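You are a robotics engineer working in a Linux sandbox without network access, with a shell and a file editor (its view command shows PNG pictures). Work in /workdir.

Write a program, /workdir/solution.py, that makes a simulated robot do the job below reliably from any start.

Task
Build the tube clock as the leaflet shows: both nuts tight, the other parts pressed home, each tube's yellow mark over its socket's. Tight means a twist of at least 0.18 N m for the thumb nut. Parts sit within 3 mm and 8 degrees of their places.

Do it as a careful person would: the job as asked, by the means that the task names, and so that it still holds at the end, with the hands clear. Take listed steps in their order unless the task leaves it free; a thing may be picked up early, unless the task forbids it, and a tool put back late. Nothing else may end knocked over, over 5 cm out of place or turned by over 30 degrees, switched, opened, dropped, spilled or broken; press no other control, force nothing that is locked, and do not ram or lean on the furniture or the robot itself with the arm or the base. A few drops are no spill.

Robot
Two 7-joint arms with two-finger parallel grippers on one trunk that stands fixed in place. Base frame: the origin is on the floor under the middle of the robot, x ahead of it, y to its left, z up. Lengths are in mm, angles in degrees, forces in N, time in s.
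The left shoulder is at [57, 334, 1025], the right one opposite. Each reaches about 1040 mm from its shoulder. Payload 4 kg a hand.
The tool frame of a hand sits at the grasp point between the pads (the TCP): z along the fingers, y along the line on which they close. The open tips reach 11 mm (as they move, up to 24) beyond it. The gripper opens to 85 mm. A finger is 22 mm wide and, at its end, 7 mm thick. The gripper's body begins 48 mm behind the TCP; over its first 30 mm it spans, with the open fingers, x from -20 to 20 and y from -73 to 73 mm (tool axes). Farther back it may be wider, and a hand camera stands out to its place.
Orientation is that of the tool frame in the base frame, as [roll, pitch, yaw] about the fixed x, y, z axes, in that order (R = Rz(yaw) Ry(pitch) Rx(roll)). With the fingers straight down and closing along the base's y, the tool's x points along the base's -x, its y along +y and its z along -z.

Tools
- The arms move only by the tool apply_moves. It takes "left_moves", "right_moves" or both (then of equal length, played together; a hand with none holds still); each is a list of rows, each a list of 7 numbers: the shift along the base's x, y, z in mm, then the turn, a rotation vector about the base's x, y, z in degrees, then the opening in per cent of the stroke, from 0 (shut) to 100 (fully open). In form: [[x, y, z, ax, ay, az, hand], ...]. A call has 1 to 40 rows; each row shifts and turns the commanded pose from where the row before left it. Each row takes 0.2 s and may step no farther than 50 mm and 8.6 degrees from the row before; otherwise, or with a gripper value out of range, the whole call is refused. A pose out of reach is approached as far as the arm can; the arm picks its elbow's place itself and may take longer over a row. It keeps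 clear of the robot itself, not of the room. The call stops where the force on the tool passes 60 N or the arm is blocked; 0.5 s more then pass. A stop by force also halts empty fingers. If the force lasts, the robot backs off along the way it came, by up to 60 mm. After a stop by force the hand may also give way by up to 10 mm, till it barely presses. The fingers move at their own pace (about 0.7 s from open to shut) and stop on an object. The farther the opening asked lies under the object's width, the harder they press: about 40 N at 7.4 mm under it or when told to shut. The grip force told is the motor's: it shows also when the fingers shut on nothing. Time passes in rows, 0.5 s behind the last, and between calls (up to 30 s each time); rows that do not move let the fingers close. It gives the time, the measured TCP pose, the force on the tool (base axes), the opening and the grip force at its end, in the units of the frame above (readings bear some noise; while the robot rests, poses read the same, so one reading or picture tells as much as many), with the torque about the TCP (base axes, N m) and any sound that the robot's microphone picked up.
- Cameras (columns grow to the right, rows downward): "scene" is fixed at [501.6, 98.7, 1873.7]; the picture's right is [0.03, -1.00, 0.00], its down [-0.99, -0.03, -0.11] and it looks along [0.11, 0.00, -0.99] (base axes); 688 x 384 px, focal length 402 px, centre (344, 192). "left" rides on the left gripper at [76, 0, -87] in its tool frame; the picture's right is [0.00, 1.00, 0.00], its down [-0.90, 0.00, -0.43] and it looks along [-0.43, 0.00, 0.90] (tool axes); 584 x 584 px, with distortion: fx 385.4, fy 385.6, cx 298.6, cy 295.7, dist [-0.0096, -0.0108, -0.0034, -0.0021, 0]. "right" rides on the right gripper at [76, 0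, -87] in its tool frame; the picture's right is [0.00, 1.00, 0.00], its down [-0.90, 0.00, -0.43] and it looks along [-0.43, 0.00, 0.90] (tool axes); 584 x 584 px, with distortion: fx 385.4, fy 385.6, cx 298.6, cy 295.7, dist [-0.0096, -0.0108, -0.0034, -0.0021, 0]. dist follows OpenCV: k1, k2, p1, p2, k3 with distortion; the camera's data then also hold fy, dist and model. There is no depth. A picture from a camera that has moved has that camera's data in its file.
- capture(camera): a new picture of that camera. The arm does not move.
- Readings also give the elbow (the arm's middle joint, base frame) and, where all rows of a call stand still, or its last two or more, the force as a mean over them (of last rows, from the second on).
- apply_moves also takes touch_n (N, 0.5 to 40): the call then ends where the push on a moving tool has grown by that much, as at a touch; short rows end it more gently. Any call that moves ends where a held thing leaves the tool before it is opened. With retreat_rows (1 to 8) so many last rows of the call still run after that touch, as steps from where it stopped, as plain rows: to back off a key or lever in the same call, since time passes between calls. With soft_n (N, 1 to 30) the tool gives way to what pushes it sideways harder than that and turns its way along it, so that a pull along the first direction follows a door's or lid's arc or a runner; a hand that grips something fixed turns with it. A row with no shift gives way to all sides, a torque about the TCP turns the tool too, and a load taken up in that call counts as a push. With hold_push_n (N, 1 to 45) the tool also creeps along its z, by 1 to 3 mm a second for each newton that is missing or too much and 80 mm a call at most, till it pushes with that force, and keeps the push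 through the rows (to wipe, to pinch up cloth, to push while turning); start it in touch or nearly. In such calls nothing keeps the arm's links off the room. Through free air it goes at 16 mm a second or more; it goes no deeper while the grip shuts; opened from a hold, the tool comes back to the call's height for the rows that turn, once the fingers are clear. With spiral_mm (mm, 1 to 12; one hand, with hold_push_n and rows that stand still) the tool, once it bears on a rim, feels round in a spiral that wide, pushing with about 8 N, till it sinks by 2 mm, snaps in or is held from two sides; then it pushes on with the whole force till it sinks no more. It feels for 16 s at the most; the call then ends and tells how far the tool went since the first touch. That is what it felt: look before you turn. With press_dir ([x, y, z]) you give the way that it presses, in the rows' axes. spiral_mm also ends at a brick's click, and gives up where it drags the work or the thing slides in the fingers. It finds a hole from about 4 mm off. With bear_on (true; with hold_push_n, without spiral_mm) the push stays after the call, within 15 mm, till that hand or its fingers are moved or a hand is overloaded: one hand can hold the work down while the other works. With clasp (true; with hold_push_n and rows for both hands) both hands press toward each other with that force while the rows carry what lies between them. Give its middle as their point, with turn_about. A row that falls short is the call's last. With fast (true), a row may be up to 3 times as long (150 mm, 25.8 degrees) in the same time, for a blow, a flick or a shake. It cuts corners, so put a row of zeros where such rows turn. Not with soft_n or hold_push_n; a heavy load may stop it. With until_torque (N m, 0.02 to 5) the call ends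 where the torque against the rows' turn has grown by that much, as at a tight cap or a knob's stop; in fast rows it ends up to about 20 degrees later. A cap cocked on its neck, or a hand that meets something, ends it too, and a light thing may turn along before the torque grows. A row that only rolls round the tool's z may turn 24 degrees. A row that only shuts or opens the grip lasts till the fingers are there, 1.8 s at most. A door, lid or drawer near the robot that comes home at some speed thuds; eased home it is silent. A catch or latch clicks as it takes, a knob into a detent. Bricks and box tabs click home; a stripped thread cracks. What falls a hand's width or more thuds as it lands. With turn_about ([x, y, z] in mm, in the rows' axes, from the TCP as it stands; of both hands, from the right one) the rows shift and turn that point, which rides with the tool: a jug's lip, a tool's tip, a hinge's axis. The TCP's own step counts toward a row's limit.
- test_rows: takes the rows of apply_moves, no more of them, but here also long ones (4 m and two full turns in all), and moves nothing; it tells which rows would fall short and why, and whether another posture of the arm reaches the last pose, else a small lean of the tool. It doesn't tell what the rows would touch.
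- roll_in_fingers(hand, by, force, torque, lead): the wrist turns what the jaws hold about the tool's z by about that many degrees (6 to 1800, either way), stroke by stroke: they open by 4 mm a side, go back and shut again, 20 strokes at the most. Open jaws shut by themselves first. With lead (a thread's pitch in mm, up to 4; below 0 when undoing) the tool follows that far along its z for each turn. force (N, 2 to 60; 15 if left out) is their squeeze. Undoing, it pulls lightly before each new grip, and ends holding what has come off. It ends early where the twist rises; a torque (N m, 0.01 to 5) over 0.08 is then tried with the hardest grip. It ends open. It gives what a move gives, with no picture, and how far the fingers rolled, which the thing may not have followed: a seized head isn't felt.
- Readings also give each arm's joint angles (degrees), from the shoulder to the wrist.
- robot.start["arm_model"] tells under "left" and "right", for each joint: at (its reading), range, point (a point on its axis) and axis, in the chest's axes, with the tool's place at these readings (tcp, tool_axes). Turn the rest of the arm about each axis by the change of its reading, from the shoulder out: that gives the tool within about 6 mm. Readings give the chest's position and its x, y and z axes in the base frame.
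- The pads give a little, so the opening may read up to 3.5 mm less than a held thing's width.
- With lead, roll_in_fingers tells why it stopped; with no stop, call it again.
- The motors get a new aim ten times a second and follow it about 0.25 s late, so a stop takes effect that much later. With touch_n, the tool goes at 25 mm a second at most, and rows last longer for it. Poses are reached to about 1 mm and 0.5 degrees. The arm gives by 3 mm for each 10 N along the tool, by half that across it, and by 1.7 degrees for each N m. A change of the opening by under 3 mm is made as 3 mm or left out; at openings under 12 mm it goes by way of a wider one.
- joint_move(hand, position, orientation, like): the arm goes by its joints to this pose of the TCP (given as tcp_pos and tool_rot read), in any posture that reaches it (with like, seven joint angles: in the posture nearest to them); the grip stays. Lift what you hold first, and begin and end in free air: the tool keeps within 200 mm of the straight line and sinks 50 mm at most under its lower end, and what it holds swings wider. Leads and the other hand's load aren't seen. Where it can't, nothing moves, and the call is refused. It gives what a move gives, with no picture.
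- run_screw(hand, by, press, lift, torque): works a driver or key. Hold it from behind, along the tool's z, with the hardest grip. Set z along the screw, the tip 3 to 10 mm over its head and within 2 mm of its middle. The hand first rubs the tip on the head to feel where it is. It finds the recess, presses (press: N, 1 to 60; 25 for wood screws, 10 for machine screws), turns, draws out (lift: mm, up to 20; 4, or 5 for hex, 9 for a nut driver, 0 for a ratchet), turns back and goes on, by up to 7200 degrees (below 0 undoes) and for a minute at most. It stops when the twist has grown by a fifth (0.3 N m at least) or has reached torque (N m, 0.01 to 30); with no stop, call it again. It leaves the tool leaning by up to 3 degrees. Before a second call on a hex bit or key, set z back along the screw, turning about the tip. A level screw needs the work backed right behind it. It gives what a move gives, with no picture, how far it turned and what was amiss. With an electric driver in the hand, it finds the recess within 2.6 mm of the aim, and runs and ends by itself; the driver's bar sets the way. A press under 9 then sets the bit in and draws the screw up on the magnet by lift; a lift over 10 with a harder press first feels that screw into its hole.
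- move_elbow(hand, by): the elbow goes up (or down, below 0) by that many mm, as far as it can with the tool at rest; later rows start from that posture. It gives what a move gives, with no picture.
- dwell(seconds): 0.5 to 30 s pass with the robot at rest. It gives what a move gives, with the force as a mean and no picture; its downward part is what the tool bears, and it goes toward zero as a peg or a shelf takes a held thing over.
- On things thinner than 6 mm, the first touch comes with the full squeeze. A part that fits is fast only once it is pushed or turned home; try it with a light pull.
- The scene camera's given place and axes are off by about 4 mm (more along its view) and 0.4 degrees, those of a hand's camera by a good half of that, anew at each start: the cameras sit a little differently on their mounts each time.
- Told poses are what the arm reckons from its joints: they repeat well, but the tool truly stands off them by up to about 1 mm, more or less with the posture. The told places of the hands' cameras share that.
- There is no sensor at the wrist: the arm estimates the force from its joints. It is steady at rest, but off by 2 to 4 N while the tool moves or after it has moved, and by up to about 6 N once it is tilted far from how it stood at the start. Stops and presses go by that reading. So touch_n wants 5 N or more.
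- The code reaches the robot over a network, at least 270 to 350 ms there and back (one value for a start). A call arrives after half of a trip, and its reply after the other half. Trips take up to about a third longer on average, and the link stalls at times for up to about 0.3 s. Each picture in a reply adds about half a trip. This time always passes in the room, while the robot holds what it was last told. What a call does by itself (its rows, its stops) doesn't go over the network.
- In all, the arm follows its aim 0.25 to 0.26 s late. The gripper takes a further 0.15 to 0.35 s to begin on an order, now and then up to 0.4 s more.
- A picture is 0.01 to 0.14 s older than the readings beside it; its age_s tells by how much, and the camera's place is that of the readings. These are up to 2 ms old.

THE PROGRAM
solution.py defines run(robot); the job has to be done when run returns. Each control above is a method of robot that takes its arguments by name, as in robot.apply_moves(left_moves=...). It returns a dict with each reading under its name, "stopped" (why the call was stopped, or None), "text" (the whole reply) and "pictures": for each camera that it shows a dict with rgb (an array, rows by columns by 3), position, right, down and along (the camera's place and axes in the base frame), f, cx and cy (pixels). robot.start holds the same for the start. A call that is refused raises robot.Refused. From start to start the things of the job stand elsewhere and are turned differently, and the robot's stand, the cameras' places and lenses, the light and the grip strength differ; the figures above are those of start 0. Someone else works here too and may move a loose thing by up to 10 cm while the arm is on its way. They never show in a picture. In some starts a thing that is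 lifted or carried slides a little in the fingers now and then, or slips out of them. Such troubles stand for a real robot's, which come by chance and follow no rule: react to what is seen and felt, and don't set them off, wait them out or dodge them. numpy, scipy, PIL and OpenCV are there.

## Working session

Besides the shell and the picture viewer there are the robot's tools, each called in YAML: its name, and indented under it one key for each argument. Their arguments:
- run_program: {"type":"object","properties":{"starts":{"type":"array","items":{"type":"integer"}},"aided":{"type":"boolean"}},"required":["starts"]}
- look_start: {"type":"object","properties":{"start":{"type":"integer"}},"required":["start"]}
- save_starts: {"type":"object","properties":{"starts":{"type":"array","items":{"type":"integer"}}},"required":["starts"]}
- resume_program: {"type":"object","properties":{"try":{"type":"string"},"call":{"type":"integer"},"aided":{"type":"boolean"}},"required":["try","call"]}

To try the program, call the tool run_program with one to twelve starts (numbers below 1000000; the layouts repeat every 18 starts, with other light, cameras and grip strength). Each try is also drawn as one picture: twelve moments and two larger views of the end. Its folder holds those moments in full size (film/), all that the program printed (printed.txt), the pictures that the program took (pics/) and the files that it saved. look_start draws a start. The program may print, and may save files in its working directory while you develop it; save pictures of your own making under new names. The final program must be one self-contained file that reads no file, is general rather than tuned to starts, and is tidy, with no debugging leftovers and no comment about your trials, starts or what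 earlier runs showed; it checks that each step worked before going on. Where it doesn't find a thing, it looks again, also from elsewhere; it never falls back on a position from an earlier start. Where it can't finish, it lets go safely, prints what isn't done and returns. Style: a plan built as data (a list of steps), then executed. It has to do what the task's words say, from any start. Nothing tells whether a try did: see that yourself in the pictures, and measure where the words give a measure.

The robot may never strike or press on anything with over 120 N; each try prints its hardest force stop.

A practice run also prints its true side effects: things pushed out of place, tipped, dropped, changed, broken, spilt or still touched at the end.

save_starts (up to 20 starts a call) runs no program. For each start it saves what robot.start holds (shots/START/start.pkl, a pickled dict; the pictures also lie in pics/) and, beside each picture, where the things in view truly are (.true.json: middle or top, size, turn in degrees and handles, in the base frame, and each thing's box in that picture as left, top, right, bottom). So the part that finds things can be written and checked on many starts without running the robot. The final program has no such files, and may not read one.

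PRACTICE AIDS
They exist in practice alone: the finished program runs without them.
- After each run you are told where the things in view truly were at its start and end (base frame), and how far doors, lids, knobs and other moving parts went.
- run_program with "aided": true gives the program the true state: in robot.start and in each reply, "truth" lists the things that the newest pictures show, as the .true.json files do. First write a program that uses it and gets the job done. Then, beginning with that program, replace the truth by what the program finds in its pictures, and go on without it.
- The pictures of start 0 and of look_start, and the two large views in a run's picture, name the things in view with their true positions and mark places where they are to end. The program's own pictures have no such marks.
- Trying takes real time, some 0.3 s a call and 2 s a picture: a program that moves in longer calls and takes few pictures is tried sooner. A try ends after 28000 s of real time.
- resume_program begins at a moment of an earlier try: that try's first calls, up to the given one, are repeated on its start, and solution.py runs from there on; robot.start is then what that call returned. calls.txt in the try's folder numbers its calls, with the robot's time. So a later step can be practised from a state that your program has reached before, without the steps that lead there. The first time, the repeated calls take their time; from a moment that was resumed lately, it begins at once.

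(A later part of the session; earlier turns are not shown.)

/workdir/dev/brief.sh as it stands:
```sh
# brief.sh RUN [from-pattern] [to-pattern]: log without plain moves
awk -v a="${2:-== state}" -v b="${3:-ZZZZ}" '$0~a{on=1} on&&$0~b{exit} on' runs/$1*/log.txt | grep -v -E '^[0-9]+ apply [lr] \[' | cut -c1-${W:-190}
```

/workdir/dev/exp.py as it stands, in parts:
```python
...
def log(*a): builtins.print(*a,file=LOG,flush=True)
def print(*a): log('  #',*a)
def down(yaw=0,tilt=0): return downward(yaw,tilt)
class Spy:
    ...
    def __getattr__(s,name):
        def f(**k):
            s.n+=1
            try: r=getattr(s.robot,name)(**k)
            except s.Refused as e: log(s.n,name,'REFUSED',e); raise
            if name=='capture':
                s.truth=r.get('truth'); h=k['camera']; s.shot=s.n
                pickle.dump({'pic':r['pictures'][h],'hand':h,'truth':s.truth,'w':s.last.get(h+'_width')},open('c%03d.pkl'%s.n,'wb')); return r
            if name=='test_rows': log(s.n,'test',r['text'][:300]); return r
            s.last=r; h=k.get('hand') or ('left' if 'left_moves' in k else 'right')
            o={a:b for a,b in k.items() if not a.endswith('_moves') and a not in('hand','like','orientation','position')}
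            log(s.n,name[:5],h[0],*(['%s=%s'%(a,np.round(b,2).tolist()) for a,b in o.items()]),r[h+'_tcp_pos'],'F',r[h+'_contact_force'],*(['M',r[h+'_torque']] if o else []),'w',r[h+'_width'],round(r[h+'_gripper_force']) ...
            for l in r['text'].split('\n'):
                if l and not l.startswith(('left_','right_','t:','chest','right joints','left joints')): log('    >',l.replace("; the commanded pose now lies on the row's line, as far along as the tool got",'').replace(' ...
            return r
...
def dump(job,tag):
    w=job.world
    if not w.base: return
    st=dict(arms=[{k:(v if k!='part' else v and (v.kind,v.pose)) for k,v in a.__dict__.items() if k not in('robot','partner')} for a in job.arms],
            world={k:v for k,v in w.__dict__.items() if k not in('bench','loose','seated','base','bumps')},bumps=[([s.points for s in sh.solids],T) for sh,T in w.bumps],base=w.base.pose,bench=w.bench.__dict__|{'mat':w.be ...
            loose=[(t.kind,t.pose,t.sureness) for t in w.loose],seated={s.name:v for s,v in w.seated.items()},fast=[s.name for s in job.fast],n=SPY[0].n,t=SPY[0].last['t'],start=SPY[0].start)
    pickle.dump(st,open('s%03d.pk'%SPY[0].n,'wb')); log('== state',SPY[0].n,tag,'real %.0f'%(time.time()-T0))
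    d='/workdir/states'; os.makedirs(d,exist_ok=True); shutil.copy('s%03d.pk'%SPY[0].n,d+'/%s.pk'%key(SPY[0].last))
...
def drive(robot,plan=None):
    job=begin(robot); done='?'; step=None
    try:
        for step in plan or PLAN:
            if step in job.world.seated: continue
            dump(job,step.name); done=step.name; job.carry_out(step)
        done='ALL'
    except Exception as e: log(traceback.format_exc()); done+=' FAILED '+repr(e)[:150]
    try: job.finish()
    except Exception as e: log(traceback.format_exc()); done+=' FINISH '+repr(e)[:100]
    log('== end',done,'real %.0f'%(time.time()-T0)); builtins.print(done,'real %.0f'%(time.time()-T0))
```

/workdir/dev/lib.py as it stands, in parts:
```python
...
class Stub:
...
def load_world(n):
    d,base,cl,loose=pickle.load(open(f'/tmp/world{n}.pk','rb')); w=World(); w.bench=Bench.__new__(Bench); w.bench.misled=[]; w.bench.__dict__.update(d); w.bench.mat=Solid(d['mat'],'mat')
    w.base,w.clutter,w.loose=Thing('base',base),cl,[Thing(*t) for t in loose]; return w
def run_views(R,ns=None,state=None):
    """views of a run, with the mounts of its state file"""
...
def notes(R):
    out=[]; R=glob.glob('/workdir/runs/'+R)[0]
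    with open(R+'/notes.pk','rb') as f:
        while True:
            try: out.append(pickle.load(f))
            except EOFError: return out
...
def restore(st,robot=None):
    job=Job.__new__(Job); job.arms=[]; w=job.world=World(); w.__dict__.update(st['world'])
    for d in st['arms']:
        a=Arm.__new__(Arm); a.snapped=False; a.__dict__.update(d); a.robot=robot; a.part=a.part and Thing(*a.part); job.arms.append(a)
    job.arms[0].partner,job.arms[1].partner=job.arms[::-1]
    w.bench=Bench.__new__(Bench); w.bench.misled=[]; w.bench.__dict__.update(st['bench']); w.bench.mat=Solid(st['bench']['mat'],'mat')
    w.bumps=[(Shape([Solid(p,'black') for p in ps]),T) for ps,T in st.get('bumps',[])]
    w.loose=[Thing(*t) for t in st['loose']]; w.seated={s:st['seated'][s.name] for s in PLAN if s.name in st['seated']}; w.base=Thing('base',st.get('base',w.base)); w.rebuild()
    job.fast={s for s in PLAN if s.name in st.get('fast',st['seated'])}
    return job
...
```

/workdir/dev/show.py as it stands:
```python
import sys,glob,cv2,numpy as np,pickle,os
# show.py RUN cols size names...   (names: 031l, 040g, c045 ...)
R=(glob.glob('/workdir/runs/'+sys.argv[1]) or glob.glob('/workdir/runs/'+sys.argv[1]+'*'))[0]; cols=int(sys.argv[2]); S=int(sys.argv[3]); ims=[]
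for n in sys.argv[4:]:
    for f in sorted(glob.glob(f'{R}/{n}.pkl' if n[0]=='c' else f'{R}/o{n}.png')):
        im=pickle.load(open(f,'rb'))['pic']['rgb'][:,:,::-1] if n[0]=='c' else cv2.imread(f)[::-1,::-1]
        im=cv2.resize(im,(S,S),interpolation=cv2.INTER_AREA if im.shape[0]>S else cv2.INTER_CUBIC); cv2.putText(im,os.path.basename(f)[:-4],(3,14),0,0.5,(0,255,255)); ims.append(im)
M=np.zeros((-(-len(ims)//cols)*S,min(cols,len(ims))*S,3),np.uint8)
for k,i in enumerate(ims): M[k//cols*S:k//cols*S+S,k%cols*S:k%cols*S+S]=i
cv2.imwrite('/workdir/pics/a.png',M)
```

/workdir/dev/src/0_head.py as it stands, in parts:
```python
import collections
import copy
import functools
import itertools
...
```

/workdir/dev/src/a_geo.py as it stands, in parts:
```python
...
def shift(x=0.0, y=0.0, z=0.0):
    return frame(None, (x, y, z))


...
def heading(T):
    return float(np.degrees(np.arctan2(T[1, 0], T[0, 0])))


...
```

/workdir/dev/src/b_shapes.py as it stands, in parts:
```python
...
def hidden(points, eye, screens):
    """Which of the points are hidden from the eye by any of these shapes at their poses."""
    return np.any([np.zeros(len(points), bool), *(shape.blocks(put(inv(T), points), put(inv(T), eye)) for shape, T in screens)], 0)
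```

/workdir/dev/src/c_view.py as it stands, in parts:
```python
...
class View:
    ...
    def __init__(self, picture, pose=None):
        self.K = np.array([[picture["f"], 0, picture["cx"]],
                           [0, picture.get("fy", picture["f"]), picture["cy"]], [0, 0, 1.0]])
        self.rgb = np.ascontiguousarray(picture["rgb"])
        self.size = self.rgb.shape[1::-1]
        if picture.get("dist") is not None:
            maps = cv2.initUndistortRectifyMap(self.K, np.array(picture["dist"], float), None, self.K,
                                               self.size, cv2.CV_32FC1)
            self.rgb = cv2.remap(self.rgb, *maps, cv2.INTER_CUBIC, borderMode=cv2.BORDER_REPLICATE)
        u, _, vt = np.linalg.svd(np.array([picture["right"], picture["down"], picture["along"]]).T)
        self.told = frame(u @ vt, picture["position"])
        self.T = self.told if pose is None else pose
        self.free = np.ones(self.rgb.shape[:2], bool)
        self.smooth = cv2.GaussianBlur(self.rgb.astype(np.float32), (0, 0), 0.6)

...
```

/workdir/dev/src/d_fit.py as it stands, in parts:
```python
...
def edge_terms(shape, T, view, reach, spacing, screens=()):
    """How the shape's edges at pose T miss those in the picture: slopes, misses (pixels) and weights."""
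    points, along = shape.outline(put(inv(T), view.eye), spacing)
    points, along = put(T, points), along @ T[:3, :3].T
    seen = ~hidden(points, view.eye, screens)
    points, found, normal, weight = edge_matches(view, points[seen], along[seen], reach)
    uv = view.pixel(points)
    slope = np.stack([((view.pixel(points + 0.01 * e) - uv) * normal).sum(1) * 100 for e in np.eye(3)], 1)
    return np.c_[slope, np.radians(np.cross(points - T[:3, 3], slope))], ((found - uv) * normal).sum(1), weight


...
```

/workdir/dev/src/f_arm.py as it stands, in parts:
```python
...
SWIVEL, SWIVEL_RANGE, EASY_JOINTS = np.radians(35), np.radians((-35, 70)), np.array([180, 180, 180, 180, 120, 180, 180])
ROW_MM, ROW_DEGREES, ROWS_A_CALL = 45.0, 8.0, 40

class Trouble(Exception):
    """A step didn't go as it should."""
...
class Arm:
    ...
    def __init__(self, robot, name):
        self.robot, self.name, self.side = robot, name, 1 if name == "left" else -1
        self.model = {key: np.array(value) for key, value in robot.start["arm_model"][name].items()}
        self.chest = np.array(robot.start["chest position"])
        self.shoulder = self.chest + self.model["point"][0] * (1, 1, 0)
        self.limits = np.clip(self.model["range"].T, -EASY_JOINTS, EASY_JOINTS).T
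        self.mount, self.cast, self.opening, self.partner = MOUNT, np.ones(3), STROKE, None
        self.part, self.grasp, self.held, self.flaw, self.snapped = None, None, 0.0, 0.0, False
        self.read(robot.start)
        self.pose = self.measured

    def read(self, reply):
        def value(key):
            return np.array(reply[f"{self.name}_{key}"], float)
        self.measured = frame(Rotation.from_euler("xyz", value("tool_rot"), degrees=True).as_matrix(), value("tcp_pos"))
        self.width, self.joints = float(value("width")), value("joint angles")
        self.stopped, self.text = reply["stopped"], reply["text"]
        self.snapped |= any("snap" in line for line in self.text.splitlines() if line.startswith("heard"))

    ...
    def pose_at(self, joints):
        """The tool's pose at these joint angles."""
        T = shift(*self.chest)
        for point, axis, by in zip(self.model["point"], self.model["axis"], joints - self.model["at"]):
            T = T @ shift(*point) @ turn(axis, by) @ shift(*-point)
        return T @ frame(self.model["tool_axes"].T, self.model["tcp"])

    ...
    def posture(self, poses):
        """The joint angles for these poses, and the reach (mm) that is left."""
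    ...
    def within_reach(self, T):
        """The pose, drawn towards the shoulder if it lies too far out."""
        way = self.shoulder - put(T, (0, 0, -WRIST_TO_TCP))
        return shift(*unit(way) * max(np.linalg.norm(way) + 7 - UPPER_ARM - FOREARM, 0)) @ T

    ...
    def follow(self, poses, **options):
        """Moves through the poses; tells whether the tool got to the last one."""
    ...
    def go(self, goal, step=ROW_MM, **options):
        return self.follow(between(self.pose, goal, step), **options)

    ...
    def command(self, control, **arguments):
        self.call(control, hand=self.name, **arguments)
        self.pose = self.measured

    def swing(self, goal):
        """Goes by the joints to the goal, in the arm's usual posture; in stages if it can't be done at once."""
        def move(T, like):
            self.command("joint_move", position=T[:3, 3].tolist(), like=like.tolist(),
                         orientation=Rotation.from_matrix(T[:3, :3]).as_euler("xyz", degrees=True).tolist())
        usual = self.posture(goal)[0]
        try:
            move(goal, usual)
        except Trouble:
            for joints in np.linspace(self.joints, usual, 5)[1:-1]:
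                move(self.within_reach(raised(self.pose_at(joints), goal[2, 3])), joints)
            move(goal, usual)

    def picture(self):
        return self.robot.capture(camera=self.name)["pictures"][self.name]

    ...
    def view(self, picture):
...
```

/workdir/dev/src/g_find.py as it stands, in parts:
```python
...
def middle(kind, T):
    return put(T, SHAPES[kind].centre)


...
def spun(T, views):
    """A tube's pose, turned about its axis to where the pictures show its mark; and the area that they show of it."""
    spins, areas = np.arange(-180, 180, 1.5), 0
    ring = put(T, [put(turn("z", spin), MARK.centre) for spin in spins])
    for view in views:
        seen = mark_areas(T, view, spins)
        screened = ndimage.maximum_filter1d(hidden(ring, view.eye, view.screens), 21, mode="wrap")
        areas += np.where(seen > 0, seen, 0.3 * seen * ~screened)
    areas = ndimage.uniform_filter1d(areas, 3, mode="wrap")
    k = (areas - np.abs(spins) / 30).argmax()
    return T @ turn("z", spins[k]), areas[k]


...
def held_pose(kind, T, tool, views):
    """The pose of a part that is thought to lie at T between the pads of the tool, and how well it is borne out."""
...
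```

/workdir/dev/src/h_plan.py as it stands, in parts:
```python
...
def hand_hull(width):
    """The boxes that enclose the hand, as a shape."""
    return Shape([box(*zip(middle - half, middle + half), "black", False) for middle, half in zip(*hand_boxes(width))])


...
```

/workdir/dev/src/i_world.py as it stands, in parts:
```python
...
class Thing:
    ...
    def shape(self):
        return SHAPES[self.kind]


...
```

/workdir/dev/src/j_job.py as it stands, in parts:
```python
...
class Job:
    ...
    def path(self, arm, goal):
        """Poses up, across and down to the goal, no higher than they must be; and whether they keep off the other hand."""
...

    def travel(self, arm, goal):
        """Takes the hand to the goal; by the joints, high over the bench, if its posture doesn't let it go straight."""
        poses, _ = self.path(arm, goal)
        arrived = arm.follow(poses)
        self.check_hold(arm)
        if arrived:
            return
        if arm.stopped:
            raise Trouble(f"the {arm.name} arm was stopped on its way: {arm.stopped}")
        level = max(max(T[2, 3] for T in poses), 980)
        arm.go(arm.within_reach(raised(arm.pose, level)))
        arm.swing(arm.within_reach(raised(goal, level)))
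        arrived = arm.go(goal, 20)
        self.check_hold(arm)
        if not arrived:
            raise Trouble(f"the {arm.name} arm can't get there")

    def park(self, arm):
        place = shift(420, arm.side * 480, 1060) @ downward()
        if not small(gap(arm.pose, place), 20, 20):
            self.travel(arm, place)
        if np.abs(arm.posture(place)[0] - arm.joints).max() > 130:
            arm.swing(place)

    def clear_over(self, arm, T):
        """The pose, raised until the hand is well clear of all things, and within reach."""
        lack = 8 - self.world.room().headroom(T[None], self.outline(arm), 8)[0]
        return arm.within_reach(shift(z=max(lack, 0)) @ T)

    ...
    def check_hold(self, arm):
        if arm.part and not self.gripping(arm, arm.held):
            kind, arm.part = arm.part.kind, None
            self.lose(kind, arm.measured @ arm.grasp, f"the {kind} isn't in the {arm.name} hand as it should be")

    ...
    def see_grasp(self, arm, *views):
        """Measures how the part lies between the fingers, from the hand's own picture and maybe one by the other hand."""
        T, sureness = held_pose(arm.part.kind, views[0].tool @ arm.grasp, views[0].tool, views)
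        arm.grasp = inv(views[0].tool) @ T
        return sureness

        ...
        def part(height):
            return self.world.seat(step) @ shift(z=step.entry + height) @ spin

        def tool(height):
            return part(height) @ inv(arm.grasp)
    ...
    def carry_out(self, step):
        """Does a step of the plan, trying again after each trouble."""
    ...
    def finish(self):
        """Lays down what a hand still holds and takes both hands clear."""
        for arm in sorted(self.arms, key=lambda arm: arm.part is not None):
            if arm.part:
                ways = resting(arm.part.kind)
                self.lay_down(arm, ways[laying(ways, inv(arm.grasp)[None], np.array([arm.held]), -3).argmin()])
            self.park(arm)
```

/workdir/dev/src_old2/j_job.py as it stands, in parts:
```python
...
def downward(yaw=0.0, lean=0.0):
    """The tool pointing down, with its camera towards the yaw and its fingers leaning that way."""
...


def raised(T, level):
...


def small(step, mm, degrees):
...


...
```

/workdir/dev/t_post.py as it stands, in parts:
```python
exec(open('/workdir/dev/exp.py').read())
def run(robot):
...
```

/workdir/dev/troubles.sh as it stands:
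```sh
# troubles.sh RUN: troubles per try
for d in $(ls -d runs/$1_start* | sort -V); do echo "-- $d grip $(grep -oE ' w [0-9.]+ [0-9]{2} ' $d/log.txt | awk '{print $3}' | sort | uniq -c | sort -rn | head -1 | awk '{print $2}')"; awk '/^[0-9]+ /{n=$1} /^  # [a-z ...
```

```bash
cd /workdir; python - <<'E'
p='dev/src/f_arm.py'; s=open(p).read()
i=s.index("    def swing(self"); j=s.index("    def picture(self")
s=s[:i]+'''    def swing(self, goal):
        """Goes by the joints to the goal, in the arm's usual posture; in stages if it can't be done at once."""
        def move(T, like):
            self.command("joint_move", position=T[:3, 3].tolist(), like=like.tolist(),
                         orientation=Rotation.from_matrix(T[:3, :3]).as_euler("xyz", degrees=True).tolist())
        usual = self.posture(goal)[0]
        try:
            move(goal, usual)
        except Trouble:
            for joints in np.linspace(self.joints, usual, 9)[1:-1]:
                with contextlib.suppress(Trouble):
                    move(self.within_reach(raised(self.pose_at(joints), SWING_LEVEL)), joints)
            move(goal, usual)

'''+s[j:]
s=s.replace("ROW_MM, ROW_DEGREES, ROWS_A_CALL = 45.0, 8.0, 40","ROW_MM, ROW_DEGREES, ROWS_A_CALL, SWING_LEVEL = 45.0, 8.0, 40, 1000.0")
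s=s.replace('''        self.mount, self.cast, self.opening''','''        self.berth = shift(420, self.side * 480, 1060) @ downward()
        self.mount, self.cast, self.opening''')
open(p,'w').write(s)
p='dev/src/0_head.py'; s=open(p).read(); s=s.replace("import copy\n","import contextlib\nimport copy\n"); open(p,'w').write(s)
p='dev/src/j_job.py'; s=open(p).read()
i=s.index("    def travel(self"); j=s.index("    def clear_over(")
s=s[:i]+'''    def travel(self, arm, goal):
        """Takes the hand to the goal; by way of its berth if its posture doesn't let it go straight."""
        for _ in range(2):
            arrived = arm.follow(self.path(arm, goal)[0])
            self.check_hold(arm)
            if arrived:
                return
            if arm.stopped:
                raise Trouble(f"the {arm.name} arm was stopped on its way: {arm.stopped}")
            arm.go(arm.within_reach(raised(arm.pose, SWING_LEVEL)))
            arm.swing(arm.berth)
            if goal is arm.berth:
                return self.check_hold(arm)
        raise Trouble(f"the {arm.name} arm can't get there")

    def park(self, arm):
        if not small(gap(arm.pose, arm.berth), 20, 20):
            self.travel(arm, arm.berth)
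        if np.abs(arm.posture(arm.berth)[0] - arm.joints).max() > 130:
            arm.swing(arm.berth)

'''+s[j:]
s=s.replace('''        T, sureness = held_pose(arm.part.kind''','''        for view in views[1:]:
            view.screens.append((hand_hull(arm.width), views[0].tool))
        T, sureness = held_pose(arm.part.kind''')
open(p,'w').write(s)
p='dev/src/c_view.py'; s=open(p).read()
s=s.replace("        self.free = np.ones(self.rgb.shape[:2], bool)\n","        self.free, self.screens = np.ones(self.rgb.shape[:2], bool), []\n")
open(p,'w').write(s)
p='dev/src/d_fit.py'; s=open(p).read()
s=s.replace("seen = ~hidden(points, view.eye, screens)","seen = ~hidden(points, view.eye, [*screens, *view.screens])")
open(p,'w').write(s)
p='dev/exp.py'; s=open(p).read()
s=s.replace("def print(*a): log('  #',*a)",'''class Abort(Exception): pass
CAP=dict(t=None,n=0,secs=1200,troubles=3)
def print(*a):
    log('  #',*a)
    if ': ' in str(a[0]):
        CAP['n']+=1
        if CAP['n']>CAP['troubles']: CAP['n']=0; raise Abort('troubles')''')
s=s.replace("            s.n+=1\n            try: r=getattr(s.robot,name)(**k)\n            except s.Refused as e: log(s.n,name,'REFUSED',e); raise","            if CAP['t'] and time.time()-CAP['t']>CAP['secs']: CAP['t']=None; raise Abort('time')\n            s.n+=1\n            try: r=getattr(s.robot,name)(**k)\n            except s.Refused as e: log(s.n,name,'REFUSED',e); s.n-=1; raise")
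s=s.replace("dump(job,step.name); done=step.name; job.carry_out(step)","dump(job,step.name); done=step.name; CAP.update(t=time.time(),n=0); job.carry_out(step)")
s=s.replace("    try: job.finish()\n","    CAP['t']=None\n    try: job.finish()\n")
open(p,'w').write(s)
E
cat > dev/t_spin.py <<'E'
exec(open('/workdir/dev/lib.py').read())
# replay the grasp fits of a run: t_spin.py RUN [max]
R=sys.argv[1]; N=[n for n in notes(R) if n[1]=='grasp' and n[2]=='tube'][:int(sys.argv[2])]
V=run_views(R+'/',sorted({k for n in N for k,_ in n[5]})); g=None
for shot,_,kind,g0,g1,vs in N:
    views=[V[k] for k,_ in vs]
    for v,(_,T) in zip(views,vs): v.T=T
    for v in views[1:]: v.screens=[(hand_hull(views[0].width),views[0].tool)]
    g=g0 if len(vs)==1 else g
    T,s=held_pose(kind,views[0].tool@g,views[0].tool,views); t=min([t for t in views[0].truth if 'tube' in t['name']],key=lambda t:np.linalg.norm(t['centre']-middle(kind,T)))
    print([k for k,_ in vs],gap(g,inv(views[0].tool)@T).round(1),round(s,2),'area',[round(spun(T,[v])[1],1) for v in views],'yaw',t['yaw'],round(heading(T)),'tilt',t['tilt']); g=inv(views[0].tool)@T
E
for s in 1 2 4; do python dev/t_spin.py 019_start$s 5; done
```

```text
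[69] [ 0.3  0.  -0.   0.   0.2  0.3] 0.79 area [np.float64(0.0)] yaw -54.0 -45 tilt 91
[73, 74] [-0.2 -0.1 -0.5  0.  -1.3 -0.3] 0.29 area [np.float64(0.0), np.float64(-0.0)] yaw 65.0 65 tilt 48
[80, 81] [-0.2  0.1  1.2  0.   1.1  0.2] 0.51 area [np.float64(0.0), np.float64(-0.0)] yaw 157.0 155 tilt 78
[87, 88] [ 0.3 -0.  -1.4  0.  -1.  -0.4] 0.39 area [np.float64(0.0), np.float64(0.0)] yaw 61.0 60 tilt 49
[94, 95] [-0.4  0.   1.6  0.   1.   0.2] 0.5 area [np.float64(0.0), np.float64(-0.0)] yaw 156.0 154 tilt 77
[66] [ 0.4  0.1  0.1  0.  -0.1  0.4] 0.61 area [np.float64(-0.0)] yaw 141.0 133 tilt 92
[70, 71] [ 0.3 -0.1 -1.5 -0.  -0.9  0.2] 0.6 area [np.float64(-0.0), np.float64(0.0)] yaw 88.0 98 tilt 47
[77, 78] [ 0.2 -0.2 -0.  -0.   1.   0.1] 0.7 area [np.float64(-0.0), np.float64(0.0)] yaw 91.0 103 tilt 56
[84, 85] [-0.3  0.1  0.4  0.  -0.1 -0.2] 0.56 area [np.float64(-0.0), np.float64(-0.0)] yaw 169.0 173 tilt 62
[91, 92] [-0.1  0.  -0.7 -0.  -2.4  0.1] 0.6 area [np.float64(-0.0), np.float64(0.0)] yaw 96.0 107 tilt 52
[66] [ 0.2  0.1 -0.  -1.5  0.2  0.9] 0.63 area [np.float64(-0.1)] yaw -62.0 -68 tilt 90
[70, 71] [ 0.2 -0.3 -0.9  0.  -0.3  0.3] 0.59 area [np.float64(0.0), np.float64(-0.0)] yaw 104.0 95 tilt 66
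[77, 78] [ -0.1  -0.1  -0.4 -25.5  -2.4  -0.5] 0.54 area [np.float64(0.0), np.float64(0.0)] yaw 96.0 57 tilt 47
[84, 85] [-0.2  0.2  1.5  0.   2.2 -0.4] 0.53 area [np.float64(-0.0), np.float64(0.0)] yaw 164.0 146 tilt 76
[91, 92] [ 0.4 -0.1 -1.  55.5  0.9 -0.1] 0.71 area [np.float64(-0.2), np.float64(-0.0)] yaw 89.0 127 tilt 47
```

```bash
cd /workdir; python dev/show.py 019_start4 4 380 061l 066g 070g 071g 077g 078g 091g 092g; grep -E 'locate.*tube' runs/019_start[24]/log.txt | head -5
```

```text
runs/019_start2/log.txt:  locate 59 tube 8 [ 0.6 -0.   0.1 -8.3 -7.8 -0.2] 1.0 err [-0.8 -0.4  0.4] tilt 91/90 yaw 141.0/133 0s
runs/019_start2/log.txt:  locate 61 tube 8 [ 0.  -0.1  0.3  0.2  0.3 -0.1] 1.03 err [-0.9 -0.5  0.7] tilt 91/90 yaw 141.0/133 0s
runs/019_start4/log.txt:  locate 59 tube 8 [ 0.2 -0.7 -0.5 52.  28.5  2.2] 0.97 err [0.4 0.1 0. ] tilt 90/88 yaw -61.0/129 0s
runs/019_start4/log.txt:  locate 61 tube 8 [ 0.2  0.2  2.2 18.5 12.6  0.5] 0.56 err [0.6 0.2 1.1] tilt 90/90 yaw -61.0/-64 0s
```

View /workdir/pics/a.png

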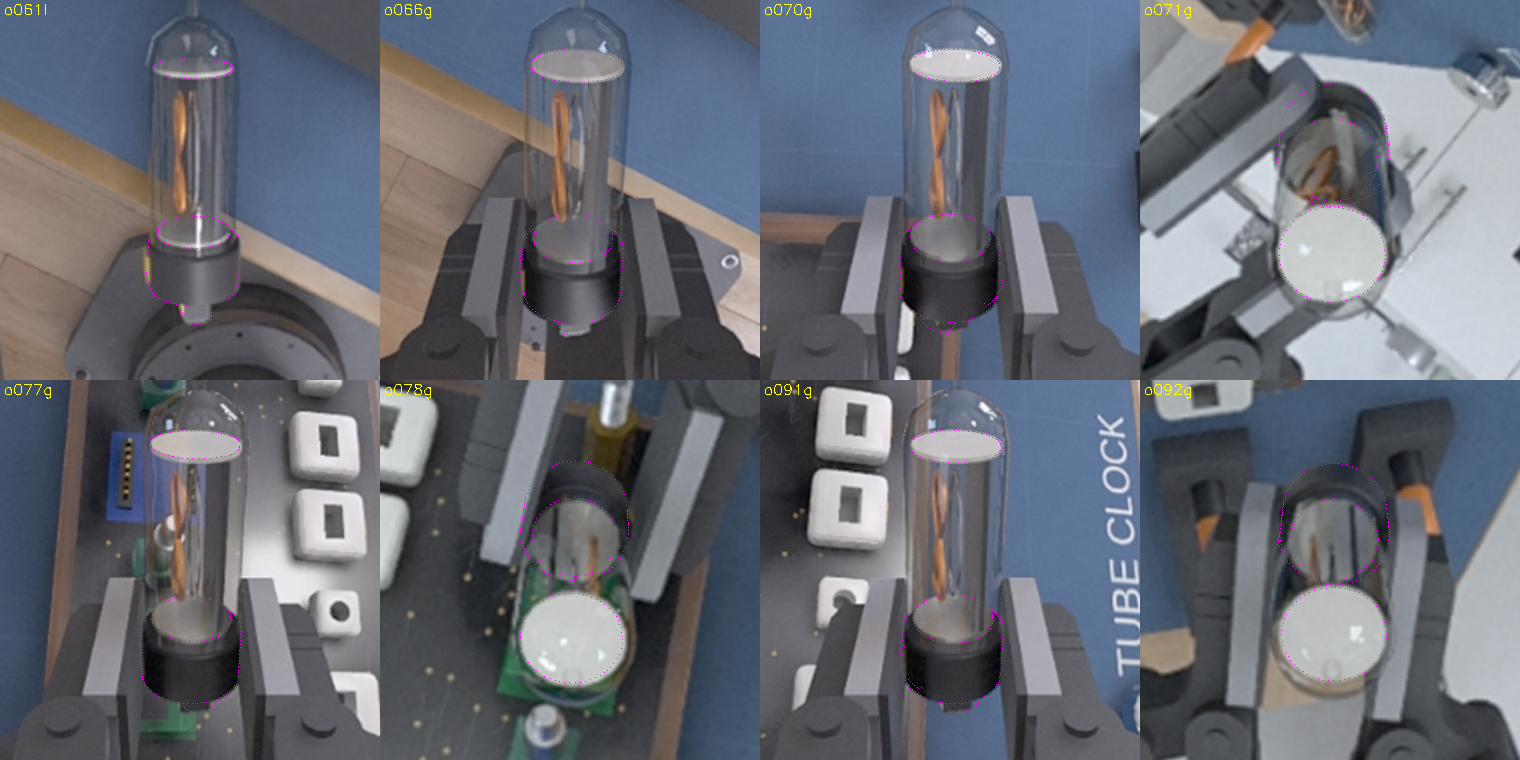

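```bash
cd /workdir; cat > /tmp/t.py <<'E'
exec(open('/workdir/dev/lib.py').read())
for n in range(18,36):
    w=load_world(n); R=glob.glob(f'/workdir/runs/0[01][019]_start{n}')[0]; tr=pickle.load(open(R+'/truth.pk','rb'))
    s=''
    for t in w.loose:
        if t.kind=='tube':
            T=t.pose; c=middle('tube',T); ts=[u for u in (tr if isinstance(tr,list) else tr.values()) if 'tube' in u['name']]; u=min(ts,key=lambda u:np.linalg.norm(u['centre']-c))
            s+=' %4.0f(%4.0f,t%d)'%(np.degrees(np.arcsin(-T[2,1])),(u['yaw']-np.degrees(np.arctan2(T[1,2],T[0,2]))+180)%360-180,u['tilt'])
    print(n-18,s)
E
python /tmp/t.py
```

```text
0     6( -82,t91)   58( -89,t91)   -5(  81,t91)  -26( -82,t91)   -7( -82,t91)   74( -88,t77)
1    -3(  -0,t91)    2(   0,t91)  -45(   0,t91)  -12(   1,t91)  -78(  -1,t91)   -4(   2,t91)
2     6( -82,t91)  -55(-158,t69)   -4(  82,t91)  -70(  82,t91)   -5(  82,t91)  -27(  82,t91)
3    -7(  82,t91)    7( -81,t91)   12( -81,t91)   -7( -82,t91)  -64( -18,t111)  -66(  25,t113)
4   -10(  82,t91)   -4(  83,t91)    5( -83,t91)  -51( -90,t90)  -78(  90,t91)   -1( -82,t91)
5   -10(  82,t91)   -8(  82,t91)    7(  81,t91)   -1(  81,t91)  -72( -69,t108)   -9(  35,t111)
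6   -10(  81,t91)   -1( -82,t91)   -5(  82,t91)   -7( -82,t91)  -88(  82,t91)  -25(  83,t91)
7    -6(  81,t91)   -5(  82,t91)    6( -82,t91)  -80(  83,t91)   -4( -82,t91)    1( -91,t91)
8     1(  -0,t91)   -2(  -1,t91)   -4(   1,t91)  -87(  -0,t91)   -9(  -1,t91)  -62(  -7,t91)
9     3(  -1,t91)   -4(   1,t91)  -79(  -1,t91)   -6(   0,t91)  -68(  82,t91)   -9(   1,t91)
10    12( -82,t91)   -0(  82,t91)    2(  84,t91)   -3(  87,t91)   82( -89,t91)   -5(  69,t91)
11     5( -81,t91)  -58( -82,t91)  -37(  93,t88)  -69( -82,t91)   -8(  82,t91)    8( -82,t91)
12    -8(  82,t91)   -8( -82,t91)   -7(  82,t91)  -74(  90,t90)    2( -82,t91)    7( -81,t91)
13     6( -82,t91)    5( -82,t91)    0( -82,t91)  -77(  81,t91)    6( -81,t91)  -74( -82,t91)
14   -83( -81,t91)   -7(  81,t91)   -1( -82,t91)  -87(  70,t91)  -10(  83,t91)  -64(  94,t63)
15    -5(  81,t91)   -8(  79,t92)  -88(  82,t91)  -14(  81,t91)    6( -82,t91)  -83(  81,t91)
16   -86(  82,t91)  -85(  84,t91)  -82( -83,t91)    4( -81,t91)  -86(  81,t91)    6( -71,t92)
17   -22(  82,t91)  -78(  88,t91)    7( -82,t91)  -59( -82,t91)  -88( -93,t91)    1( -82,t91)
```

```bash
cd /workdir; python - <<'E'
p='dev/src/g_find.py'; s=open(p).read()
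s=s.replace("areas += np.where(seen > 0, seen, 0.3 * seen * ~screened)","areas += np.maximum(seen, 0) + 0.4 * np.minimum(seen + 8, 0) * ~screened")
open(p,'w').write(s)
p='dev/lib.py'; s=open(p).read()
s=s.replace("a=Arm.__new__(Arm); a.snapped=False; a.__dict__.update(d); a.robot=robot;","a=Arm(Stub(st['start']),d['name']); a.__dict__.update({k:v for k,v in d.items() if k not in('limits','berth')}); a.robot=robot;")
open(p,'w').write(s)
E
python dev/t_spin.py 019_start4 5; for s in 1 2 4; do grep -B1 'state.*tube 1' runs/019_start$s/log.txt | cut -c1-100; done; cat > solution.py <<'E'
exec(open('/workdir/dev/exp.py').read())
def run(robot): drive(robot,[s for s in PLAN if s.name in('tube 1','tube 2','tube 5')])
E
```

```text
[66] [ 0.2  0.1 -0.  -0.   0.2  0.9] 0.61 area [np.float64(0.0)] yaw -62.0 -67 tilt 90
[70, 71] [ 0.2 -0.3 -0.9 -0.  -0.3  0.3] 0.59 area [np.float64(0.0), np.float64(0.0)] yaw 104.0 99 tilt 66
[77, 78] [-0.1 -0.1 -0.4  0.  -1.9 -0. ] 0.58 area [np.float64(0.0), np.float64(0.0)] yaw 96.0 93 tilt 47
[84, 85] [-0.2  0.3  1.5  0.   2.1 -0.4] 0.51 area [np.float64(0.0), np.float64(0.0)] yaw 164.0 163 tilt 76
[91, 92] [ 0.4 -0.2 -1.   0.   0.2  0.1] 0.7 area [np.float64(0.0), np.float64(0.0)] yaw 89.0 87 tilt 47
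59 apply l [421.2, 478.8, 1059.5] F [0.1, 1.3, 0.6] w 85.3 0 J [-11, 91, 2, 78, 20] t 147
== state 59 tube 1 real 342
57 apply r [420.3, -478.1, 1058.0] F [0.0, -2.5, 2.4] w 85.3 0 J [33, 92, -7, 78, 30] t 129
== state 57 tube 1 real 278
57 apply r [420.1, -479.6, 1058.4] F [-1.8, 0.4, 0.2] w 85.2 0 J [-4, 91, 1, 77, 22] t 124
== state 57 tube 1 real 276
```

run_program:
  starts: [1,2,4]
  aided: true

```text
start 1: the program ran to its end; ended at 384 s after 172 calls; force stops 0; side effects: none; picture: runs/025_start1/film.png
truly, at the start (base frame, mm): cover plate middle [667.0, -320.0, 776.0], turned -90.0 degrees; driver module middle [510.0, -372.0, 770.0], turned -93.0 degrees; timer module middle [522.0, -251.0, 769.0], turned -93.0 degrees; power module middle [547.0, -469.0, 769.0], turned -126.0 degrees; thumb nut middle [503.0, -129.0, 769.0], turned -89.0 degrees; setting knob middle [568.0, -326.0, 770.0], turned 87.0 degrees; colon lamp middle [512.0, 164.0, 793.0], turned -90.0 degrees; thumb nut middle [496.0, -49.0, 769.0], turned -153.0 degrees; setting knob middle [457.0, -429.0, 770.0], turned -117.0 degrees; colon lamp middle [582.0, 164.0, 793.0], turned -90.0 degrees; number tube middle [682.0, 143.0, 772.0], turned -144.0 degrees; number tube middle [640.0, 208.0, 772.0], turned -135.0 degrees; number tube middle [515.0, 4.0, 772.0], turned 98.0 degrees; number tube middle [628.0, 282.0, 772.0], turned -57.0 degrees; number tube middle [520.0, 86.0, 772.0], turned -158.0 degrees; number tube middle [679.0, 275.0, 772.0], turned -91.0 degrees
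truly, at the end (base frame, mm): cover plate middle [667.0, -320.0, 776.0], turned -90.0 degrees; driver module middle [510.0, -372.0, 770.0], turned -93.0 degrees; timer module middle [522.0, -251.0, 769.0], turned -93.0 degrees; power module middle [547.0, -469.0, 769.0], turned -126.0 degrees; thumb nut middle [503.0, -129.0, 769.0], turned -89.0 degrees; setting knob middle [568.0, -326.0, 770.0], turned 87.0 degrees; colon lamp middle [512.0, 164.0, 793.0], turned -90.0 degrees; thumb nut middle [496.0, -49.0, 769.0], turned -153.0 degrees; setting knob middle [457.0, -429.0, 770.0], turned -117.0 degrees; colon lamp middle [582.0, 164.0, 793.0], turned -90.0 degrees; number tube middle [683.0, 141.0, 772.0], turned -62.0 degrees; number tube middle [582.0, 52.0, 829.0], turned -91.0 degrees; number tube middle [582.0, 23.0, 829.0], turned -90.0 degrees; number tube middle [626.0, 281.0, 772.0], turned -139.0 degrees; number tube middle [520.0, 85.0, 772.0], turned -76.0 degrees; number tube middle [582.0, -124.0, 829.0], turned -91.0 degrees
ALL real 688

start 2: the program ran to its end; ended at 353 s after 148 calls; force stops 0; side effects: none; picture: runs/025_start2/film.png
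truly, at the start (base frame, mm): cover plate middle [717.0, -170.0, 776.0], turned -90.0 degrees; driver module middle [541.0, 107.0, 770.0], turned 162.0 degrees; timer module middle [599.0, -142.0, 769.0], turned 137.0 degrees; power module middle [612.0, -292.0, 773.0], turned -23.0 degrees; thumb nut middle [504.0, -71.0, 769.0], turned 109.0 degrees; setting knob middle [659.0, -207.0, 770.0], turned 18.0 degrees; colon lamp middle [562.0, 314.0, 793.0], turned -90.0 degrees; thumb nut middle [567.0, 41.0, 769.0], turned 118.0 degrees; setting knob middle [590.0, -212.0, 770.0], turned -4.0 degrees; colon lamp middle [632.0, 314.0, 793.0], turned -90.0 degrees; number tube middle [732.0, 440.0, 772.0], turned -141.0 degrees; number tube middle [522.0, 490.0, 772.0], turned -57.0 degrees; number tube middle [597.0, 256.0, 772.0], turned -135.0 degrees; number tube middle [663.0, 572.0, 760.0], turned 141.0 degrees; number tube middle [747.0, 296.0, 772.0], turned -34.0 degrees; number tube middle [594.0, 516.0, 770.0], turned 114.0 degrees
truly, at the end (base frame, mm): cover plate middle [717.0, -170.0, 776.0], turned -90.0 degrees; driver module middle [541.0, 107.0, 770.0], turned 162.0 degrees; timer module middle [599.0, -142.0, 769.0], turned 137.0 degrees; power module middle [612.0, -292.0, 773.0], turned -23.0 degrees; thumb nut middle [504.0, -71.0, 769.0], turned 109.0 degrees; setting knob middle [659.0, -207.0, 770.0], turned 18.0 degrees; colon lamp middle [562.0, 314.0, 793.0], turned -90.0 degrees; thumb nut middle [567.0, 41.0, 769.0], turned 118.0 degrees; setting knob middle [590.0, -212.0, 770.0], turned -4.0 degrees; colon lamp middle [632.0, 314.0, 793.0], turned -90.0 degrees; number tube middle [732.0, 440.0, 772.0], turned -141.0 degrees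; number tube middle [632.0, 27.0, 829.0], turned -90.0 degrees; number tube middle [597.0, 256.0, 772.0], turned -135.0 degrees; number tube middle [632.0, 203.0, 829.0], turned -90.0 degrees; number tube middle [747.0, 296.0, 772.0], turned -34.0 degrees; number tube middle [632.0, 174.0, 829.0], turned -91.0 degrees
ALL real 617

start 4: the program ran to its end; ended at 330 s after 154 calls; force stops 0; side effects: none; picture: runs/025_start4/film.png
truly, at the start (base frame, mm): cover plate middle [667.0, -270.0, 776.0], turned -90.0 degrees; driver module middle [490.0, -19.0, 770.0], turned -77.0 degrees; timer module middle [469.0, -190.0, 769.0], turned -66.0 degrees; power module middle [475.0, -142.0, 773.0], turned -83.0 degrees; thumb nut middle [462.0, 73.0, 769.0], turned -18.0 degrees; setting knob middle [560.0, -226.0, 770.0], turned -90.0 degrees; colon lamp middle [512.0, 214.0, 793.0], turned -90.0 degrees; thumb nut middle [502.0, -367.0, 769.0], turned 109.0 degrees; setting knob middle [453.0, -357.0, 770.0], turned -66.0 degrees; colon lamp middle [582.0, 214.0, 793.0], turned -90.0 degrees; number tube middle [547.0, 365.0, 772.0], turned -10.0 degrees; number tube middle [661.0, 161.0, 772.0], turned -115.0 degrees; number tube middle [810.0, -27.0, 760.0], turned 159.0 degrees; number tube middle [660.0, 379.0, 772.0], turned -49.0 degrees; number tube middle [513.0, 131.0, 772.0], turned 57.0 degrees; number tube middle [461.0, 321.0, 771.0], turned -61.0 degrees
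truly, at the end (base frame, mm): cover plate middle [667.0, -270.0, 776.0], turned -90.0 degrees; driver module middle [490.0, -19.0, 770.0], turned -77.0 degrees; timer module middle [469.0, -190.0, 769.0], turned -66.0 degrees; power module middle [475.0, -142.0, 773.0], turned -83.0 degrees; thumb nut middle [462.0, 73.0, 769.0], turned -18.0 degrees; setting knob middle [560.0, -226.0, 770.0], turned -90.0 degrees; thumb nut middle [502.0, -367.0, 769.0], turned 109.0 degrees; setting knob middle [453.0, -357.0, 770.0], turned -66.0 degrees; number tube middle [547.0, 365.0, 772.0], turned -10.0 degrees; number tube middle [661.0, 161.0, 772.0], turned -115.0 degrees; number tube middle [810.0, -27.0, 760.0], turned 159.0 degrees; number tube middle [582.0, -74.0, 829.0], turned -90.0 degrees; number tube middle [582.0, 73.0, 829.0], turned -91.0 degrees; number tube middle [582.0, 102.0, 829.0], turned -91.0 degrees; blue press top middle [581.0, -493.0, 850.0], turned to 0.0 degrees (shut 0.0, open 20.0); gel bottle cap middle [581.0, -493.0, 836.0], turned 154.0 degrees
truly, parts that move: blue press top turns from 0 (shut) to 20 (open) degrees: 0 at the start, 0 to 0 on the way, 0 at the end
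ALL real 606
```

```bash
cd /workdir; bash dev/troubles.sh 025; W=170 bash dev/brief.sh 025_start1 'state.*tube 1' 'state.*tube 2' | grep -v pick; grep -hE '# (touch|spiral|pushed|confirm)|post|== state' runs/025_start*/log.txt | cut -c1-150
```

```text
-- runs/025_start1 grip 33
  80 tube 2: the tube isn't in the left hand as it should be
-- runs/025_start2 grip 42
-- runs/025_start4 grip 37
== state 31 survey real 188
  post True az -45 dip 21 far 305
  # touch [-1.1  0.3  1.1  0.2  0.1  0.1]
  # pushed -0.2
  # confirm [-0.5  0.3  0.   0.4  0.6  0.1] 0.81 [np.float64(0.73), np.float64(0.77)] 41.487965647140356 True
== state 71 tube 2 real 330
  post True az -60 dip 21 far 265
  # touch [-1.2  0.2  0.5  0.1  0.3 -0.1]
  # pushed -0.4
  # confirm [-0.3  0.   0.1  0.1  0.3  0. ] 0.78 [np.float64(0.68), np.float64(0.74)] 25.61998001799073 True
== state 127 tube 5 real 506
  post True az -105 dip 21 far 308
  # touch [-1.1  0.   0.9 -0.1  0.1 -0.2]
  # pushed -0.6
  # confirm [-0.1  0.6  0.3  0.5  0.1  0.1] 0.68 [np.float64(0.72), np.float64(0.53)] 7.072318933112077 True
== state 31 survey real 188
  post True az -30 dip 21 far 265
  # touch [-0.6 -0.3  1.2 -0.2 -0.  -0.4]
  # pushed -0.2
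  # confirm [-0.5  0.2 -0.1  0.2  0.8 -0.3] 0.73 [np.float64(0.59), np.float64(0.76)] 63.95286232268571 True
== state 71 tube 2 real 333
  post False az 78 dip 27 far 748
  # touch [ 0.9 -0.1  0.7  0.1 -0.5 -0.2]
  # pushed -0.4
  # confirm [ 0.  -0.4  1.9 -0.1  0.  -0. ] 0.66 [np.float64(0.66)] 0.0 True
== state 93 tube 5 real 409
  post True az 60 dip 21 far 265
  # touch [ 0.9  0.1  1.6 -0.1 -0.3  0.2]
  # pushed 0.2
  # confirm [-0.3 -0.   0.   0.   0.1  0.2] 0.72 [np.float64(0.63), np.float64(0.71)] 41.87704093546183 True
== state 31 survey real 200
  post True az 120 dip 21 far 266
  # touch [-0.   0.3  1.7 -0.1  0.2  0. ]
  # pushed 0.2
  # confirm [-0.3  0.2 -0.1  0.3  0.2 -0.2] 0.76 [np.float64(0.69), np.float64(0.7)] 19.22671654076854 True
== state 72 tube 2 real 336
  post True az 60 dip 21 far 305
  # touch [0.1 0.  1.7 0.1 0.  0.1]
  # pushed 0.5
  # confirm [-0.2 -0.3  0.3  0.  -0.  -0.1] 0.72 [np.float64(0.68), np.float64(0.65)] 31.098560562489926 True
== state 113 tube 5 real 463
  post True az -135 dip 33 far 268
  # touch [0.  0.1 0.7 0.  0.1 0.2]
  # pushed -0.4
  # confirm [-0.5  0.1 -0.1  0.6  0.8 -0.2] 0.77 [np.float64(0.71), np.float64(0.71)] 16.29489286386121 True
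```

```bash
cd /workdir; sed -n '/state 71 /,/state 127/p' runs/025_start1/log.txt | grep -v pick | sed 's/ M \[[^]]*\]//' | cut -c1-140 | head -85
```

```text
== state 71 tube 2 real 330
72 apply r [419.8, -478.2, 1058.6] F [0.9, 0.4, 0.5] w 25.2 0 J [-8, 91, 2, 77, 21] t 170
73 apply l [514.2, 27.9, 890.6] F [1.2, 0.6, 1.0] w 65.3 0 J [-36, 81, 26, 62, 28] t 174
  locate 74 tube 8 [-5.1  0.4 -2.7  4.1 -6.5 -2. ] 0.94 err [-0.9  0.5  0.3] tilt 91/90 yaw 179.0/-173 0s
75 apply l [515.7, -12.7, 837.7] F [0.6, 0.0, -0.3] w 65.3 0 J [-34, 76, 28, 61, 27] t 176
  locate 76 tube 8 [-0.1  0.  -0.3 -0.5  1.8 -0.2] 0.78 err [-0.9  0.5 -0.1] tilt 91/91 yaw 179.0/-173 0s
77 apply l [514.9, -13.6, 817.4] F [0.4, 1.3, 0.5] w 36.0 0 J [-32, 77, 30, 59, 26] t 180
78 apply l touch_n=8 [514.6, -13.5, 789.3] F [1.1, 0.0, 1.7] w 36.0 0 J [-31, 78, 31, 56, 25] t 182
79 apply l [514.8, -13.5, 789.6] F [1.1, -0.3, 2.3] w 20.7 32 J [-31, 78, 31, 56, 25] t 183
80 apply l [515.1, -12.6, 820.0] F [-0.1, 2.0, 1.5] w 0.0 26 J [-32, 77, 29, 59, 26] t 185
    > stopped in row 4 (left hand): the held thing left the tool; the commanded pose is now the measured one
  # tube 2: the tube isn't in the left hand as it should be
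81 apply l [515.1, -12.5, 830.1] F [1.4, 1.5, 0.7] w 0.0 25 J [-33, 76, 29, 60, 26] t 186
82 apply r [419.9, -478.2, 1068.8] F [1.6, -0.2, 0.5] w 25.2 0 J [-8, 90, 1, 79, 21] t 187
83 apply l [420.5, 479.3, 1059.0] F [0.2, 0.2, -0.5] w 85.3 0 J [-12, 91, 2, 77, 20] t 192
84 apply l [459.2, -40.7, 903.0] F [0.6, 0.2, 0.8] w 85.3 0 J [-20, 95, 38, 48, -79] t 196
86 apply l [459.1, 47.8, 902.2] F [-0.3, 0.7, 0.2] w 85.3 0 J [-20, 108, 38, 39, -74] t 199
  locate 87 tube 135 [-0.2 -4.7 10.5 -9.3 84.1 -0.3] 0.95 err [-1.1  0.4  0.7] tilt 91/90 yaw 178.0/-172 2s
88 apply l [510.5, 23.3, 885.0] F [0.5, 0.4, 0.4] w 65.3 0 J [-47, 78, 37, 69, 23] t 206
  locate 89 tube 8 [-0.1  0.4 -0.6 -0.2 -3.  -0.3] 0.91 err [-1.1  0.8 -0.3] tilt 91/90 yaw 178.0/-175 0s
90 apply l [516.1, -16.4, 833.5] F [1.6, 0.2, 1.0] w 65.3 0 J [-44, 74, 39, 66, 21] t 209
  locate 91 tube 8 [-0.1 -0.   0.   0.3 -3.   0.1] 0.88 err [-1.2  0.7 -0.3] tilt 91/90 yaw 178.0/-175 0s
92 apply l [514.9, -17.0, 817.4] F [1.0, 0.8, 0.1] w 36.0 0 J [-45, 76, 40, 63, 19] t 212
93 apply l touch_n=8 [515.1, -16.8, 787.1] F [0.1, 3.0, 1.9] w 36.0 0 J [-43, 77, 42, 60, 18] t 214
94 apply l [515.1, -16.9, 788.2] F [-0.2, 1.1, 2.2] w 20.4 33 J [-43, 77, 42, 60, 18] t 216
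95 apply l [515.3, -17.3, 817.7] F [0.8, 0.1, 2.0] w 20.4 33 J [-44, 76, 40, 63, 20] t 217
  grasp [96] [ 0.2  0.1  0.2 -0.  -0.1  0.1] 0.52 err [-1.4  0.1 -0. ] tilt 91/90 yaw 176.0/-175 0s
  move pass
97 apply l [639.1, 74.7, 910.4] F [-1.0, 0.3, -1.5] w 20.4 33 J [-29, 63, -24, 67, -91] t 225
98 apply r [656.5, -45.3, 1004.6] F [2.2, 1.4, 0.7] w 58.5 0 J [-8, 50, -40, 83, -81] t 228
99 apply r [648.7, -4.8, 962.9] F [1.0, 0.7, 0.8] w 58.5 0 J [-8, 55, -41, 75, -79] t 231
  grasp [100, 101] [ 0.9 -0.2 -1.2 -0.   0.7 -0.5] 0.33 err [ 0.4  0.5 -0.4] tilt 47/47 yaw 70.0/60 1s
102 apply r [645.5, 12.6, 947.6] F [0.7, -0.1, 1.3] w 34.3 0 J [-9, 56, -42, 72, -78] t 234
103 apply r touch_n=8 [642.4, 34.2, 927.0] F [1.2, -0.6, 0.7] w 34.3 0 J [-9, 57, -42, 69, -78] t 236
104 apply r [642.5, 33.4, 927.0] F [1.8, 0.8, 0.8] w 18.7 33 J [-9, 58, -42, 68, -77] t 238
105 apply l [638.8, 74.9, 910.2] F [-0.6, 1.6, 0.0] w 36.0 0 J [-29, 63, -24, 67, -91] t 240
106 apply l [645.5, 112.4, 948.2] F [1.0, 0.4, -1.4] w 36.0 0 J [-28, 59, -24, 74, -92] t 242
  grasp [107, 108] [-0.3  0.1 -0.4 -0.4 -1.  -9. ] 0.46 err [ 1.5  0.1 -0.8] tilt 47/48 yaw 70.0/71 1s
109 apply l [649.0, 134.5, 969.4] F [-1.5, 0.6, -1.2] w 36.4 0 J [-28, 57, -24, 78, -92] t 245
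110 apply l [419.3, 481.5, 1060.6] F [0.1, 0.8, 1.3] w 36.0 0 J [-42, 90, 10, 79, 12] t 249
  move seat
111 apply r [584.5, 23.5, 882.3] F [1.0, -0.4, 1.3] w 18.4 33 J [-24, 54, 19, 75, 67] t 256
112 apply l [529.8, 147.2, 894.6] F [0.4, 1.7, -1.5] w 85.3 0 J [-35, 111, -53, 35, -91] t 261
  post True az -60 dip 21 far 265
  base 113 [ 0. -0. -0. -0.] 0.72 [614.1 -50.  762. ] []
  watch 114 [ 0.9  0.4 -0.7 -0.1 -0.2 -0.1]
  grasp [113, 114] [ 0.4 -0.5 -0.2  0.7  0.9  4.4] 0.75 err [0.2 0.1 0.6] tilt 1/1 yaw -94.0/-95 1s
115 apply r touch_n=10 [583.3, 23.4, 872.9] F [0.4, -0.8, 0.2] w 18.4 33 J [-24, 56, 20, 73, 71] t 265
  base 116 [ 0.   0.1 -0.   0. ] 0.74 [614.2 -49.9 762. ] []
  watch 117 [ 0.9  0.4 -0.6 -0.1 -0.2 -0.1]
  grasp [116, 117] [-0.  -0.1  0.3  0.3  0.6 -0.4] 0.75 err [ 0.6 -0.7 -0.1] tilt 0/1 yaw -89.0/-89 1s
118 apply r touch_n=10 [582.6, 24.1, 866.9] F [2.2, 0.2, 1.8] w 18.4 33 J [-23, 57, 21, 72, 69] t 268
  base 119 [-0.   0.1  0.1 -0. ] 0.72 [614.2 -49.8 762.1] []
  watch 120 [ 0.9  0.6 -0.4 -0.1 -0.2 -0.1]
  grasp [119, 120] [ 0.1 -0.1 -0.3  0.1 -0.1  0.3] 0.77 err [ 1.1 -0.1 -0.3] tilt 1/0 yaw -90.0/-91 1s
121 apply r touch_n=7 [582.1, 24.0, 855.7] F [0.9, -1.0, 2.0] w 18.4 33 J [-24, 58, 21, 70, 70] t 275
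    > stopped in row 17 (right hand): TOUCH
  # touch [-1.2  0.2  0.5  0.1  0.3 -0.1]
122 apply r hold_push_n=32 press_dir=[0, 0, -1] [582.4, 23.6, 854.8] F [-6.8, -6.0, 28.5] w 18.4 33 J [-24, 58, 21, 70, 70] t 277
    > heard: snap
  # pushed -0.4
123 apply r [582.4, 23.5, 854.7] F [1.1, -0.1, 2.0] w 25.2 0 J [-24, 58, 21, 70, 70] t 279
124 apply r [582.0, 23.3, 873.0] F [1.3, -0.8, -0.7] w 25.2 0 J [-24, 56, 20, 72, 70] t 282
  base 125 [ 0.1 -0.  -0.   0. ] 0.72 [614.2 -49.8 762. ] []
  watch 126 [ 1.2  0.2 -0.5 -0.1 -0.1 -0.1]
  # confirm [-0.3  0.   0.1  0.1  0.3  0. ] 0.78 [np.float64(0.68), np.float64(0.74)] 25.61998001799073 True
127 apply l [419.4, 479.6, 1060.5] F [0.9, 0.9, -0.2] w 85.3 0 J [-43, 90, 11, 78, 11] t 288
== state 127 tube 5 real 506
```

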